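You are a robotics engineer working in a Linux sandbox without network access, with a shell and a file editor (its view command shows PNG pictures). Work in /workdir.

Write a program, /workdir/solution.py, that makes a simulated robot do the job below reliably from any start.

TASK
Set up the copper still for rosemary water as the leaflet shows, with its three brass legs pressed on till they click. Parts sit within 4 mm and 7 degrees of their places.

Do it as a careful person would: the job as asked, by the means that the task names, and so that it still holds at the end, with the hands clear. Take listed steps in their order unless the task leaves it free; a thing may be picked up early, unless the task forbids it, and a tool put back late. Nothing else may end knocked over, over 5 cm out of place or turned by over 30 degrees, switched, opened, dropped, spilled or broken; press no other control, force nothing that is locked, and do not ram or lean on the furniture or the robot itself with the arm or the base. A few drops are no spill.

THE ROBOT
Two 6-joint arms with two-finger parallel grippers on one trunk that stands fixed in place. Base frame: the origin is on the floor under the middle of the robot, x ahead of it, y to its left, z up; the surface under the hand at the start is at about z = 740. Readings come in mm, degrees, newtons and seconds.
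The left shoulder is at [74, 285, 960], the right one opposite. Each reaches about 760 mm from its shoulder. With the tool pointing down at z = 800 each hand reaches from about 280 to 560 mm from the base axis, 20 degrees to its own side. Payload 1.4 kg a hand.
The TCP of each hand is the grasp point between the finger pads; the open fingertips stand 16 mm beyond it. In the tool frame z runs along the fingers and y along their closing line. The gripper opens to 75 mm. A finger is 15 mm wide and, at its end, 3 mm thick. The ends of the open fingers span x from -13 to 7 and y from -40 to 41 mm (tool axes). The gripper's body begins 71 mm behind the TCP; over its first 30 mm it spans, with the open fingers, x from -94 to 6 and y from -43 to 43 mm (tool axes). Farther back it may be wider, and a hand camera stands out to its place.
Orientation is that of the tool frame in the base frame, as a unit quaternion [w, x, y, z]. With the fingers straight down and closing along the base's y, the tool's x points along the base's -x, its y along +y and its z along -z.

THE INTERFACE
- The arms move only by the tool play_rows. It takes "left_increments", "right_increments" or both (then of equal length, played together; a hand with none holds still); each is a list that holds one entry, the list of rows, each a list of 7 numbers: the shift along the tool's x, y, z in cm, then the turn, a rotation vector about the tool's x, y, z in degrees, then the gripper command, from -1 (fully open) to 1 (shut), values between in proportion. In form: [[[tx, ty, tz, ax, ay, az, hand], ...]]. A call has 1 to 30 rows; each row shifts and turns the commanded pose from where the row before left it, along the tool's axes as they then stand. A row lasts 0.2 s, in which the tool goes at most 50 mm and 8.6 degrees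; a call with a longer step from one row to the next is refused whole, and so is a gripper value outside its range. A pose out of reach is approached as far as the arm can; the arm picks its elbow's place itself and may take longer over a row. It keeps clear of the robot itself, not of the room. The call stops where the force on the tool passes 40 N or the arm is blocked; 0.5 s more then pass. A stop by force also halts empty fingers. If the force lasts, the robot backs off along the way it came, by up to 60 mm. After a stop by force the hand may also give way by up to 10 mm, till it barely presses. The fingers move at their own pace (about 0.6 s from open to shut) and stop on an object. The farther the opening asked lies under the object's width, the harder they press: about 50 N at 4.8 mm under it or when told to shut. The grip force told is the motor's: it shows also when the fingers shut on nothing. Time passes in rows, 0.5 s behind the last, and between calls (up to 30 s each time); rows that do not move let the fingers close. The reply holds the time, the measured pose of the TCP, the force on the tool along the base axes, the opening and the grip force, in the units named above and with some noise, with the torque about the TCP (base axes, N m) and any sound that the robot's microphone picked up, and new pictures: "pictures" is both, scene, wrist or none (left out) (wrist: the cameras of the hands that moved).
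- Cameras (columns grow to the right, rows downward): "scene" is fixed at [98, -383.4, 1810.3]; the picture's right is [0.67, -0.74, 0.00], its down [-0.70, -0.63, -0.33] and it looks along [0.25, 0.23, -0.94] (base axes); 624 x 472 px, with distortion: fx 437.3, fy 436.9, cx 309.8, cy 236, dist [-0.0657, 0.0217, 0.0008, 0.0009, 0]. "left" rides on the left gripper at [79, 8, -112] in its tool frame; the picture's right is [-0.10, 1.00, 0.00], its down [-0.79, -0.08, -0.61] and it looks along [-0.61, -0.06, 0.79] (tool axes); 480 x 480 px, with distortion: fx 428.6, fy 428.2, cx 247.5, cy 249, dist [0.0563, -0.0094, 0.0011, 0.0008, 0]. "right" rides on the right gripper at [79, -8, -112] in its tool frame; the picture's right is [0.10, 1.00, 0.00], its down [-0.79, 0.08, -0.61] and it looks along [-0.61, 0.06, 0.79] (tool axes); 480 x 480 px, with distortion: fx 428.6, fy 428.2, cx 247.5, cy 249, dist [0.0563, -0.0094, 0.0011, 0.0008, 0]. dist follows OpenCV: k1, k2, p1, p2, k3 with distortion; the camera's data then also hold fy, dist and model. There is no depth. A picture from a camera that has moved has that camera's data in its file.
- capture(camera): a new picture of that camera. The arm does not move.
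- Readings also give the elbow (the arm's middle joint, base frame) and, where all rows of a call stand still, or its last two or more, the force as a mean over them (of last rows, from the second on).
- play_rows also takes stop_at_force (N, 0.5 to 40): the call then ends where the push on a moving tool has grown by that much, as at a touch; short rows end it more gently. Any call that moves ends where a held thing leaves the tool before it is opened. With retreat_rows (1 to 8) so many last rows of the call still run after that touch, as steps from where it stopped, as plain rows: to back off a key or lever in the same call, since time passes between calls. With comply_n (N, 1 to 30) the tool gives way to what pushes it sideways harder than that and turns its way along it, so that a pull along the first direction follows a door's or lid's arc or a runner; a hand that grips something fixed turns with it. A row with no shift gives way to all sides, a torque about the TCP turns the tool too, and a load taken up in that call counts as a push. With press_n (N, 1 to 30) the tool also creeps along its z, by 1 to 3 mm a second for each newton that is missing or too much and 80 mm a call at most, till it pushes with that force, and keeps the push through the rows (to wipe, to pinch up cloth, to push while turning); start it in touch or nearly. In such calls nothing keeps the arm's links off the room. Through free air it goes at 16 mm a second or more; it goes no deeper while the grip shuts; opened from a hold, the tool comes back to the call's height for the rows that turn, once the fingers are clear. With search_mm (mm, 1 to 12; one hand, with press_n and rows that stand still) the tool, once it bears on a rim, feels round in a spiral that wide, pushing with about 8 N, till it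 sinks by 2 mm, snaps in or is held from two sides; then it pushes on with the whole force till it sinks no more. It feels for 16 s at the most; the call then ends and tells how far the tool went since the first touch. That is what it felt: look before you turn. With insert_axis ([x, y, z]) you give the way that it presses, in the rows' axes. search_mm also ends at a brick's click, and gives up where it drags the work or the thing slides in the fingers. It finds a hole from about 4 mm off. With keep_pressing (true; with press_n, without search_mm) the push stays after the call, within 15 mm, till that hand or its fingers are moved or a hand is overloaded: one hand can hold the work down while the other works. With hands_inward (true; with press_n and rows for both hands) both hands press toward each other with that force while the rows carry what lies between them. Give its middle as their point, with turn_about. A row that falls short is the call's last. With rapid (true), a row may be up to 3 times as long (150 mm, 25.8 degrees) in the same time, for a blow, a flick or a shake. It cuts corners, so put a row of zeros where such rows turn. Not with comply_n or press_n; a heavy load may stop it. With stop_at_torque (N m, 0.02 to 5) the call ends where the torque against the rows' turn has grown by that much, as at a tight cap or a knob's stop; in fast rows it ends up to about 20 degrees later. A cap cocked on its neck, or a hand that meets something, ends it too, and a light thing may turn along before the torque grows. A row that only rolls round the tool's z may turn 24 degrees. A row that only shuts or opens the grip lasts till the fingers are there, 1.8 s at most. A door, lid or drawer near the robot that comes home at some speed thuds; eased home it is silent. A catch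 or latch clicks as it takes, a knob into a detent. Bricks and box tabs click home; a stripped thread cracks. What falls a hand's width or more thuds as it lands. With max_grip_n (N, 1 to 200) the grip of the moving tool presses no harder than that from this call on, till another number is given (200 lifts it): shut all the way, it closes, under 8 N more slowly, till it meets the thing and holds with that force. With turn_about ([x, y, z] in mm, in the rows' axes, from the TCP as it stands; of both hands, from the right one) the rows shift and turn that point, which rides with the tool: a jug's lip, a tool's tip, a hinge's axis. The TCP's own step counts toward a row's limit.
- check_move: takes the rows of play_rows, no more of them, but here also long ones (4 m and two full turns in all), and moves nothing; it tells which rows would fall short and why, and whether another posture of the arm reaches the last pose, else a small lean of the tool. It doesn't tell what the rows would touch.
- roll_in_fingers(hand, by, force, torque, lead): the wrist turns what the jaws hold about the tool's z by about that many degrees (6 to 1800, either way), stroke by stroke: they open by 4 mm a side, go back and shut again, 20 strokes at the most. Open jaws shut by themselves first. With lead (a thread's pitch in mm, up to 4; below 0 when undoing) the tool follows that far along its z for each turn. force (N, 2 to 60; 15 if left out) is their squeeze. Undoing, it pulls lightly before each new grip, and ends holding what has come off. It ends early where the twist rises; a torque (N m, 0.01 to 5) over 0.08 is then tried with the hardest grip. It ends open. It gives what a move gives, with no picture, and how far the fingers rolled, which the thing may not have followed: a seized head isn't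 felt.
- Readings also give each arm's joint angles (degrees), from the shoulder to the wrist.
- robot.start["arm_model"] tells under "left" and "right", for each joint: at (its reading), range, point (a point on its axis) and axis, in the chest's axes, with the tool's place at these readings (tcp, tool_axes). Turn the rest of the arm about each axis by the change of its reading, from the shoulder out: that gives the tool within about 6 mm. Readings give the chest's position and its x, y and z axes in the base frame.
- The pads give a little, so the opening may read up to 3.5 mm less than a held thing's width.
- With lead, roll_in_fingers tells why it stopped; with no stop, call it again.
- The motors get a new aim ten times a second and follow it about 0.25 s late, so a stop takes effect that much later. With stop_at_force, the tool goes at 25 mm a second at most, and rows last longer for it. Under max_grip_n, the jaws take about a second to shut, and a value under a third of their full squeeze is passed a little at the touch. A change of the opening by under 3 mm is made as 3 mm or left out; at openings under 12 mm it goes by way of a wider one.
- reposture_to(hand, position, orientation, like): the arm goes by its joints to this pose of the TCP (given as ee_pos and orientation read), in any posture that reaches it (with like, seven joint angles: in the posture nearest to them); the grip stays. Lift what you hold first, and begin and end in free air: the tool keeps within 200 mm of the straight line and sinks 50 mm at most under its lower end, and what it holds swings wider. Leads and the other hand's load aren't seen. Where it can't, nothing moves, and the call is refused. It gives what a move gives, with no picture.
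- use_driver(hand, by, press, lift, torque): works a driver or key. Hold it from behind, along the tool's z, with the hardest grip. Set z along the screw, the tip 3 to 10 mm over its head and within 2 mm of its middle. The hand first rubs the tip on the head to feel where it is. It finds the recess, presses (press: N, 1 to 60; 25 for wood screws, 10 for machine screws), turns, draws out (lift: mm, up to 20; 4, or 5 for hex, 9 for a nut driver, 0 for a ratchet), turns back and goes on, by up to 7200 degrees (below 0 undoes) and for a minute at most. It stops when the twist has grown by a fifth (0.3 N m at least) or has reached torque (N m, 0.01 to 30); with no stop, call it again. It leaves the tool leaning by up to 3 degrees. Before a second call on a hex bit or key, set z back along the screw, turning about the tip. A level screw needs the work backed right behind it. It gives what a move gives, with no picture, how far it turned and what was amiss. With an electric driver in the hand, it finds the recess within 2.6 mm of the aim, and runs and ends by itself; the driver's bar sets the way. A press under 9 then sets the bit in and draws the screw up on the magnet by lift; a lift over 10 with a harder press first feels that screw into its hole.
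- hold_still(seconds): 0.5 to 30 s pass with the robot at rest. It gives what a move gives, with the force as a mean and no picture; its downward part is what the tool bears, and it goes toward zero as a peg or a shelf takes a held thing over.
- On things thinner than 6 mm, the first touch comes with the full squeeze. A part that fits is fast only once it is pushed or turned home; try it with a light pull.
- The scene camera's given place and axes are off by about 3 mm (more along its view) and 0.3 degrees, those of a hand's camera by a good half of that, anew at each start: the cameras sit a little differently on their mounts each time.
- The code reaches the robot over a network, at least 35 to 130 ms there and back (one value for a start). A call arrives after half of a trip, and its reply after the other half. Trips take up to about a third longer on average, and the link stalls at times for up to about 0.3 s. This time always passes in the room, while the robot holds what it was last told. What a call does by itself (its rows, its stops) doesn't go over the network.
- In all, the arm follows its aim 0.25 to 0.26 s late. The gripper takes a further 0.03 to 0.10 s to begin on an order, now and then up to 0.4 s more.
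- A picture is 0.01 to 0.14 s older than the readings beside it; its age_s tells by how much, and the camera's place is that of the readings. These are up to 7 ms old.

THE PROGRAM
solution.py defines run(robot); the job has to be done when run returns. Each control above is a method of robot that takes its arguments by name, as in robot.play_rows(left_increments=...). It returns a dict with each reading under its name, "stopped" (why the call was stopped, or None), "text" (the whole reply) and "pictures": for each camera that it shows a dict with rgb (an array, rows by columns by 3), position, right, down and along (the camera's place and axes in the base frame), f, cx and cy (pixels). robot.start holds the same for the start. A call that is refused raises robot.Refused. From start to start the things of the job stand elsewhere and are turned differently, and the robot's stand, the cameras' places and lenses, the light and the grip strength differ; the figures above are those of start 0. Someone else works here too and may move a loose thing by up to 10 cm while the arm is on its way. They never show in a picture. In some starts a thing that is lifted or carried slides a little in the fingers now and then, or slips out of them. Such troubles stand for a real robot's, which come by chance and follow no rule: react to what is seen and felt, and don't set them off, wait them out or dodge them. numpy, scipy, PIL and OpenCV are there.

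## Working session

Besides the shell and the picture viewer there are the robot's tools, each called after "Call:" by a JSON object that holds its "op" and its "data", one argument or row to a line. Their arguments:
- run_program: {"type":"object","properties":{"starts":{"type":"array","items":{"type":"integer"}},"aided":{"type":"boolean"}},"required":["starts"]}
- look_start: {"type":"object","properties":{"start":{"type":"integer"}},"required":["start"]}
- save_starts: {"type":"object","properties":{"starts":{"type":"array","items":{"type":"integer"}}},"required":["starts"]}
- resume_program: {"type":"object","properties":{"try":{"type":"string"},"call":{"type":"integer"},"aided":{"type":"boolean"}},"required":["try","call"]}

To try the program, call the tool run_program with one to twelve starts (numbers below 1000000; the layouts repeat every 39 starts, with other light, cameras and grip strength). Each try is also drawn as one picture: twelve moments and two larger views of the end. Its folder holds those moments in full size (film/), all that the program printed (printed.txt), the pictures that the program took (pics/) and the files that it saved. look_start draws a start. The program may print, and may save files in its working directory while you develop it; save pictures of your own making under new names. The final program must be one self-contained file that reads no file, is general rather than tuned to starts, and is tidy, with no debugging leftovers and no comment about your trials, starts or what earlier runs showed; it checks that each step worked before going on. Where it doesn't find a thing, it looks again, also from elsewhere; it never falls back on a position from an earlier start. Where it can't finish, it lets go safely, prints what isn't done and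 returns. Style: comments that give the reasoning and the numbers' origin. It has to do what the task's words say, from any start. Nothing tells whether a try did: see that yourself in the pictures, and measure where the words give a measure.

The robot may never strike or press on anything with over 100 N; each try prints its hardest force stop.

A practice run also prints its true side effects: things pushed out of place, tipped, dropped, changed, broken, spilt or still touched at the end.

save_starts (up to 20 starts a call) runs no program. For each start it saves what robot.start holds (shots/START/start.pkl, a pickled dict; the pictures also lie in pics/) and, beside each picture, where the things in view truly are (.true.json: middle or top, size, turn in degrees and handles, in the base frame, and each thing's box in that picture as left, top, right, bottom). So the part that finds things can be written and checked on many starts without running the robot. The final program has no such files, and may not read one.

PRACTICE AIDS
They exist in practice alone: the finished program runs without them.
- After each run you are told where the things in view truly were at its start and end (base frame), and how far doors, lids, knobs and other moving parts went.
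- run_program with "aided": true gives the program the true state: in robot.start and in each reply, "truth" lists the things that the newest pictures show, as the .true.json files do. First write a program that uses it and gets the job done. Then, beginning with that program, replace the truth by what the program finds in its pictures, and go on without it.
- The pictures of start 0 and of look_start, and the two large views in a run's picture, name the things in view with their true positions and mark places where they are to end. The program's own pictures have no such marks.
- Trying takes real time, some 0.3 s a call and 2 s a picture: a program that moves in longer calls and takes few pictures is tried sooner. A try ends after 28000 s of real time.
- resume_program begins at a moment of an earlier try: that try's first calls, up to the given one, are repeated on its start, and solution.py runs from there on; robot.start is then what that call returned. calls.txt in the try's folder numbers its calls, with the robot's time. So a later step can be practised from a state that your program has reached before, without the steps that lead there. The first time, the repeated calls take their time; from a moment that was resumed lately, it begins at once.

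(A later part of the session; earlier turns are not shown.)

```bash
cd /workdir && cat exp/c5.py exp/c3.py; cat solution.py | sed -n 130,220p; ls runs/004_start15/pics | head -80; ls runs/007_start15/pics; cat shots/0/pics/000_scene.true.json | head -c 3000
```

```text
exec(open('/workdir/exp/lib.py').read())
def carry(a,b): 
    M=np.eye(6);M[:3,3:]=-skew(b-a)*RAD;return M
def cols(h,o,kinds):
    q=inverse(h,o['T']);T,P,A=forward(h,q);tcp=T[:3,3];R=T[:3,:3];out={}
    jt=[carry(P[j],tcp)@np.r_[0,0,0,A[j]] for j in range(6)]
    lag=inverse(h,o['cmd'])-q
    masses=[(1.5,(P[1]+P[2])/2,1),(1.0,(P[2]+P[3])/2,2),(0.5,P[3],2),(0.4,P[4],3),(0.9,P[4]+R[:,2]*70,5)]
    for j in range(6):
        if 'off' in kinds: out[f'off{j+1}']=(jt[j],2)
        tau=sum(m*9.81e-3*np.cross(c-P[j],-Z)@A[j] for m,c,k in masses if k>=j)
        if 'flex' in kinds and j>0: out[f'flex{j+1}']=(jt[j]*tau,0.2 if j<3 else 1)
        if 'lash' in kinds: out[f'lash{j+1}']=(jt[j]*np.tanh(lag[j]/0.2),0.5)
        if 'gain' in kinds: out[f'gain{j+1}']=(jt[j]*(q[j]-HOME[j])/57,1)
    for k in range(6):
        e=np.eye(6)[k]
        if 'base' in kinds: out[f'base{k}']=(carry(SHOULDER[h],tcp)@e,10 if k<3 else 2)
        if 'mount' in kinds: out[f'mount{k}']=(carry(o['C'][:3,3],tcp)@np.r_[R@e[:3],R@e[3:]],1.5 if k<3 else 0.2)
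        if 'tool' in kinds: out[f'tool{k}']=(np.r_[R@e[:3],R@e[3:]],3 if k<3 else 2)
        if 'world' in kinds: out[f'world{k}']=(e,5 if k<3 else 3)
    return out
for run in sys.argv[1:]:
  O=pickle.load(open(run+'/cams.pkl','rb'))
  for h in('left','right'):
   print(run,h)
   for kinds in ('off mount','off mount base','off mount base flex','off mount base flex tool','off mount base flex lash','off mount base flex lash gain','off mount flex world','off mount base flex lash gain world tool'):
    As=[];ys=[]
    for o in [o for o in O if o['h']==h]:
        c=cols(h,o,kinds);A=np.array([v[0] for v in c.values()]).T;sd=np.array([v[1] for v in c.values()])
        M=inv(o['T'])@o['C'];Tt=o['Ct']@inv(M);As.append(A);ys.append(gap(o['T'],Tt))
    As=np.array(As);ys=np.array(ys);W=1/np.array([.7,.7,.7,.15,.15,.15])
    A=(As*W[:,None]).reshape(-1,len(sd));x=np.linalg.solve(A.T@A+np.diag(sd**-2.),A.T@(ys*W).ravel())
    print('  ',kinds.ljust(42),np.sqrt(((ys-As@x)**2).mean(0)))
    if kinds in('off mount base flex lash',): print('      ',' '.join(f'{k}={v:.2f}' for k,v in zip(c,x)))
exec(open('/workdir/exp/lib.py').read())
bd=m_board(0);sh=m_plinth(P_plinth)
for run in sys.argv[1:]:
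  out=[]
  for l in [l for l in pickle.load(open(run+'/log.pkl','rb')) if l['tag'] in('cal','small')]:
    h=l['h'];c=l['r']['pictures'][h];pic=Picture(c,crude_free(h))
    pl=np.array([t for t in l['r']['truth'] if t['name']=='still plinth'][0]['centre'])
    C=campose(c);Tp=pose(rot([0,0,-90]),[pl[0],pl[1],748]);Tb=pose(p=[pl[0]-35,pl[1],740])
    S=np.diag([15,15,15,3,3,3.])**2
    F=fit_pose(pic,sh,inv(C)@Tp,S,[(bd,inv(C)@Tb)])
    F=fit_pose(pic,sh,inv(C)@Tp,S,[(bd,F.T@inv(Tp)@Tb)],False,F.T)
    Ct=Tp@inv(F.T)
    out.append(dict(h=h,tag=l['tag'],C=C,Ct=Ct,T=reading(l['r'],h),cmd=l['cmd'],q=F.quality,cov=np.linalg.inv(F.H+np.linalg.inv(S)),F=l['r'][h+'_force']))
  pickle.dump(out,open(run+'/cams.pkl','wb'))
def slack(q):
    """Degrees left to the nearest joint's end."""
    return np.nan_to_num(np.minimum(q - LOW, HIGH - q).min(-1), nan=-99)
import pickle, time
np.set_printoptions(precision=2,suppress=True,linewidth=200)
def reading(r,h): return pose(Rotation.from_quat(r[h+'_orientation'],scalar_first=True).as_matrix(),r[h+'_ee_pos'])
class Drv:
    def __init__(s,robot):
        s.robot=robot;s.r=robot.start;s.cmd={h:reading(s.r,h) for h in ('left','right')};s.g={'left':-1,'right':-1};s.log=[]
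    def path(s,h,Ts,pics=None,tag='',**kw):
        rows=[];T=s.cmd[h]
        for U in Ts:
            rows.append([float(v) for v in (*(T[:3,:3].T@(U[:3,3]-T[:3,3])/10),*rotvec(T[:3,:3].T@U[:3,:3]),s.g[h])]);T=U
        s.cmd[h]=T
        for i in range(0,len(rows),30):
            k=dict(kw)
            if pics and i+30>=len(rows): k['pictures']=pics
            s.r=s.robot.play_rows(**{h+'_increments':[rows[i:i+30]]},**k)
            if s.r['stopped']: print('STOP',s.r['stopped']); s.cmd[h]=reading(s.r,h); break
        s.log.append(dict(r=dict(s.r),cmd=s.cmd[h].copy(),h=h,tag=tag))
    def joint(s,h,T,pics=None,tag='',still=1):
        q0=inverse(h,s.cmd[h]);q1=inverse(h,T)
        n=1
        while True:
            Ts=forward(h,q0+(q1-q0)*np.linspace(0,1,n+1)[:,None])[0]
            if max(max(norm(gap(a,b)[:3])/40,norm(gap(a,b)[3:])/8) for a,b in zip(Ts,Ts[1:]))<1: break
            n+=1
        s.path(h,list(Ts[1:])+[Ts[-1]]*still,pics,tag)
    def line(s,h,T,step=20,pics=None,tag='',still=1,**kw):
        A=s.cmd[h];d=gap(A,T);n=int(max(1,np.ceil(max(norm(d[:3])/step,norm(d[3:])/8))))
        s.path(h,[nudged(A,d*k/n) for k in range(1,n+1)]+[T]*still,pics,tag,**kw)
    def grip(s,h,g,pics=None,**kw):
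        s.g[h]=g;s.path(h,[s.cmd[h]]*2,pics,'grip',**kw)
    def save(s): pickle.dump(s.log,open('log.pkl','wb'))
def tool(p,yaw,pitch,roll=0,spin=0): return pose(rot([0,0,yaw])@rot([0,-pitch,0])@rot([roll,0,0])@DOWN@rot([0,0,spin]),p)
def azim(h,p): return np.degrees(np.arctan2(*(np.array(p)[:2]-SHOULDER[h][:2])[::-1]))
def park(h): return pose(DOWN,[270,330 if h=='left' else -330,1000])
def run(robot):
    D=Drv(robot)
    for h in ('left','right'): D.joint(h,park(h))
    # right camera looks level at the left gripper
    D.joint('right',tool([330,-170,1020],60,50))
    for g in (-1,1):
        D.grip('left',g)
        for spin in (-100,-55,-10,35,80,125) if g<0 else (-55,35):
            T=tool([400,60,960],-35,10,0,spin-10)
            print(spin,inverse('left',T))
            D.joint('left',T);D.path('right',[D.cmd['right']],'both','gripper')
    for g in (0.6,0.2,-0.3): D.grip('left',g,'wrist'); print(g,D.r['left_gripper_width'])
    D.joint('left',park('left'));D.joint('right',park('right'))
    h='right'
    def show(tag):
        T=reading(D.r,h);print(tag,T[:3,3],'cmd-meas',gap(T,D.cmd[h]),'lag',inverse(h,D.cmd[h])-inverse(h,T),D.r[h+'_force'],D.r[h+'_moment'],D.r['stopped'],D.r['t'])
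    D.grip(h,1,'wrist')
    D.joint(h,tool([493,-40,820],30,20));show('above')
    D.line(h,tool([493,-40,790],30,20),step=5);show('near')
    for i in range(12):
        D.line(h,shifted(D.cmd[h],[0,0,-3]),still=3);show('down')
    D.line(h,tool([493,-40,810],30,20),step=5);show('up')
    D.line(h,tool([493,-40,760],30,20),step=5,stop_at_force=5);show('stopf');print(D.r['text'])
    for i in range(3): D.path(h,[D.cmd[h]]*3);show('still')
    D.line(h,tool([493,-40,810],30,20),step=5);show('up')
    D.line(h,tool([493,-40,830],30,20),step=5);show('up')
    T=tool([493,-40,840],30,20)
    D.r=robot.reposture_to(hand=h,position=T[:3,3].tolist(),orientation=Rotation.from_matrix(T[:3,:3]).as_quat(scalar_first=True).tolist());D.cmd[h]=T;show('repost');print(D.r['text'])
    D.line(h,tool([493,-40,820],30,20),step=5);show('down')
    D.line(h,tool([493,-40,840],30,20),step=5);show('up')
    D.line(h,tool([493,-40,795],30,20),step=5);show('down')
    D.r=robot.play_rows(right_increments=[[[0,0,0,0,0,0,1]]*10],press_n=20,insert_axis=(D.cmd[h][:3,:3].T@-Z).tolist());show('press');print(D.r['text'])
    for i in range(2): D.path(h,[D.cmd[h]]*3);show('still')
    D.line(h,tool([493,-40,840],30,20),step=5);show('up')
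    D.save()
000_left.json
000_left.png
000_right.json
000_right.png
000_scene.json
000_scene.png
002_right.json
002_right.png
002_scene.json
002_scene.png
004_right.json
004_right.png
005_right.json
005_right.png
007_right.json
007_right.png
010_left.json
010_left.png
012_left.json
012_left.png
013_left.json
013_left.png
018_left.json
018_left.png
019_left.json
019_left.png
021_left.json
021_left.png
026_left.json
026_left.png
027_left.json
027_left.png
028_left.json
028_left.png
033_left.json
033_left.png
035_left.json
035_left.png
036_left.json
036_left.png
041_left.json
041_left.png
042_left.json
042_left.png
043_left.json
043_left.png
048_left.json
048_left.png
050_left.json
050_left.png
051_left.json
051_left.png
056_right.json
056_right.png
057_right.json
057_right.png
059_right.json
059_right.png
064_right.json
064_right.png
065_right.json
065_right.png
066_right.json
066_right.png
071_right.json
071_right.png
073_right.json
073_right.png
074_right.json
074_right.png
079_right.json
079_right.png
080_right.json
080_right.png
081_right.json
081_right.png
087_right.json
087_right.png
088_right.json
088_right.png
000_left.json
000_left.png
000_right.json
000_right.png
000_scene.json
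000_scene.png
007_right.json
007_right.png
007_scene.json
007_scene.png
009_right.json
009_right.png
009_scene.json
009_scene.png
011_right.json
011_right.png
011_scene.json
011_scene.png
013_right.json
013_right.png
013_scene.json
013_scene.png
015_right.json
015_right.png
015_scene.json
015_scene.png
017_right.json
017_right.png
017_scene.json
017_scene.png
021_right.json
021_right.png
021_scene.json
021_scene.png
023_right.json
023_right.png
023_scene.json
023_scene.png
024_left.json
024_left.png
025_left.json
025_left.png
026_left.json
026_left.png
030_right.json
030_right.png
{"time_s": 0.0, "things": [{"name": "still plinth", "centre": [393.0, -140.0, 764.0], "size": [270.0, 130.0, 32.0], "yaw": -90.0, "tilt": 0, "foot_top_z": [748.0, 780.0], "box": [261, 184, 339, 287]}, {"name": "copper boiler", "centre": [453.0, 82.0, 783.0], "size": [96.0, 96.0, 70.0], "yaw": -90.0, "tilt": 0, "foot_top_z": [748.0, 818.0], "box": [259, 148, 288, 182]}, {"name": "red seal", "centre": [338.0, 85.0, 753.0], "size": [58.0, 58.0, 11.0], "yaw": -90.0, "tilt": 0, "foot_top_z": [748.0, 759.0], "box": [234, 188, 251, 206]}, {"name": "copper column", "centre": [458.0, 195.0, 779.0], "size": [50.0, 50.0, 62.0], "yaw": -90.0, "tilt": 0, "foot_top_z": [748.0, 810.0]}, {"name": "herb basket", "centre": [246.0, 92.0, 780.0], "size": [41.0, 41.0, 64.0], "yaw": -90.0, "tilt": 0, "foot_top_z": [748.0, 812.0], "box": [203, 207, 221, 225]}, {"name": "copper dome", "centre": [224.0, 246.0, 779.0], "size": [58.0, 58.0, 62.0], "yaw": 71.0, "tilt": 0, "foot_top_z": [748.0, 810.0], "box": [155, 174, 175, 195]}, {"name": "blue bottle", "centre": [207.0, -272.0, 775.0], "size": [34.0, 34.0, 54.0], "yaw": 179.0, "tilt": 0, "foot_top_z": [748.0, 802.0], "box": [298, 315, 312, 330]}, {"name": "drip cone", "centre":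 [250.0, -562.0, 756.0], "size": [32.0, 30.0, 33.0], "yaw": -133.0, "tilt": 0, "foot_top_z": [740.0, 773.0], "box": [405, 388, 420, 402]}, {"name": "cooler cradle", "centre": [415.0, -347.0, 756.0], "size": [96.0, 97.0, 17.0], "yaw": 98.0, "tilt": 0, "foot_top_z": [748.0, 765.0], "box": [370, 268, 407, 305]}, {"name": "copper cooler", "centre": [532.0, -441.0, 776.0], "size": [60.0, 60.0, 60.0], "yaw": 40.0, "tilt": 13, "foot_top_z": [737.0, 814.0], "box": [429, 254, 462, 286]}, {"name": "copper coil", "centre": [321.0, -498.0, 795.0], "size": [44.0, 42.0, 93.0], "yaw": -16.0, "tilt": 0, "foot_top_z": [748.0, 841.0], "box": [401, 340, 424, 362]}, {"name": "arched pipe", "centre": [253.0, -140.0, 785.0], "size": [149.0, 15.0, 68.0], "yaw": -90.0, "tilt": 0, "foot_top_z": [751.0, 819.0], "box": [256, 250, 285, 275]}, {"name": "dial thermometer", "centre": [253.0, -437.0, 763.0], "size": [30.0, 30.0, 30.0], "yaw": 12.0, "tilt": 0, "foot_top_z": [748.0, 778.0], "box": [365, 348, 378, 363]}, {"name": "brass leg", "centre": [333.0, -330.0, 798.0], "size": [14.0, 14.0, 101.0], "yaw": -90.0, "tilt": 0, "foot_top_z": [748.0, 849.0], "box": [355, 290, 365, 305]}, {"name": "brass leg", "centre": [333.0, -376.0, 798.0], "size": [14.0, 14.0, 101.0], "yaw": -90.0, "tilt": 0, "foot_top_z": [748.0, 849.0], "box": [369, 304, 381, 317]}, {"name": "brass leg", "centre": [333.0, -422.0, 798.0], "size": [14.0, 14.0, 101.0], "yaw": -90.0, "tilt": 0, "foot_top_z": [748.0, 849.0], "box": [383, 318, 397, 330]}]}
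```

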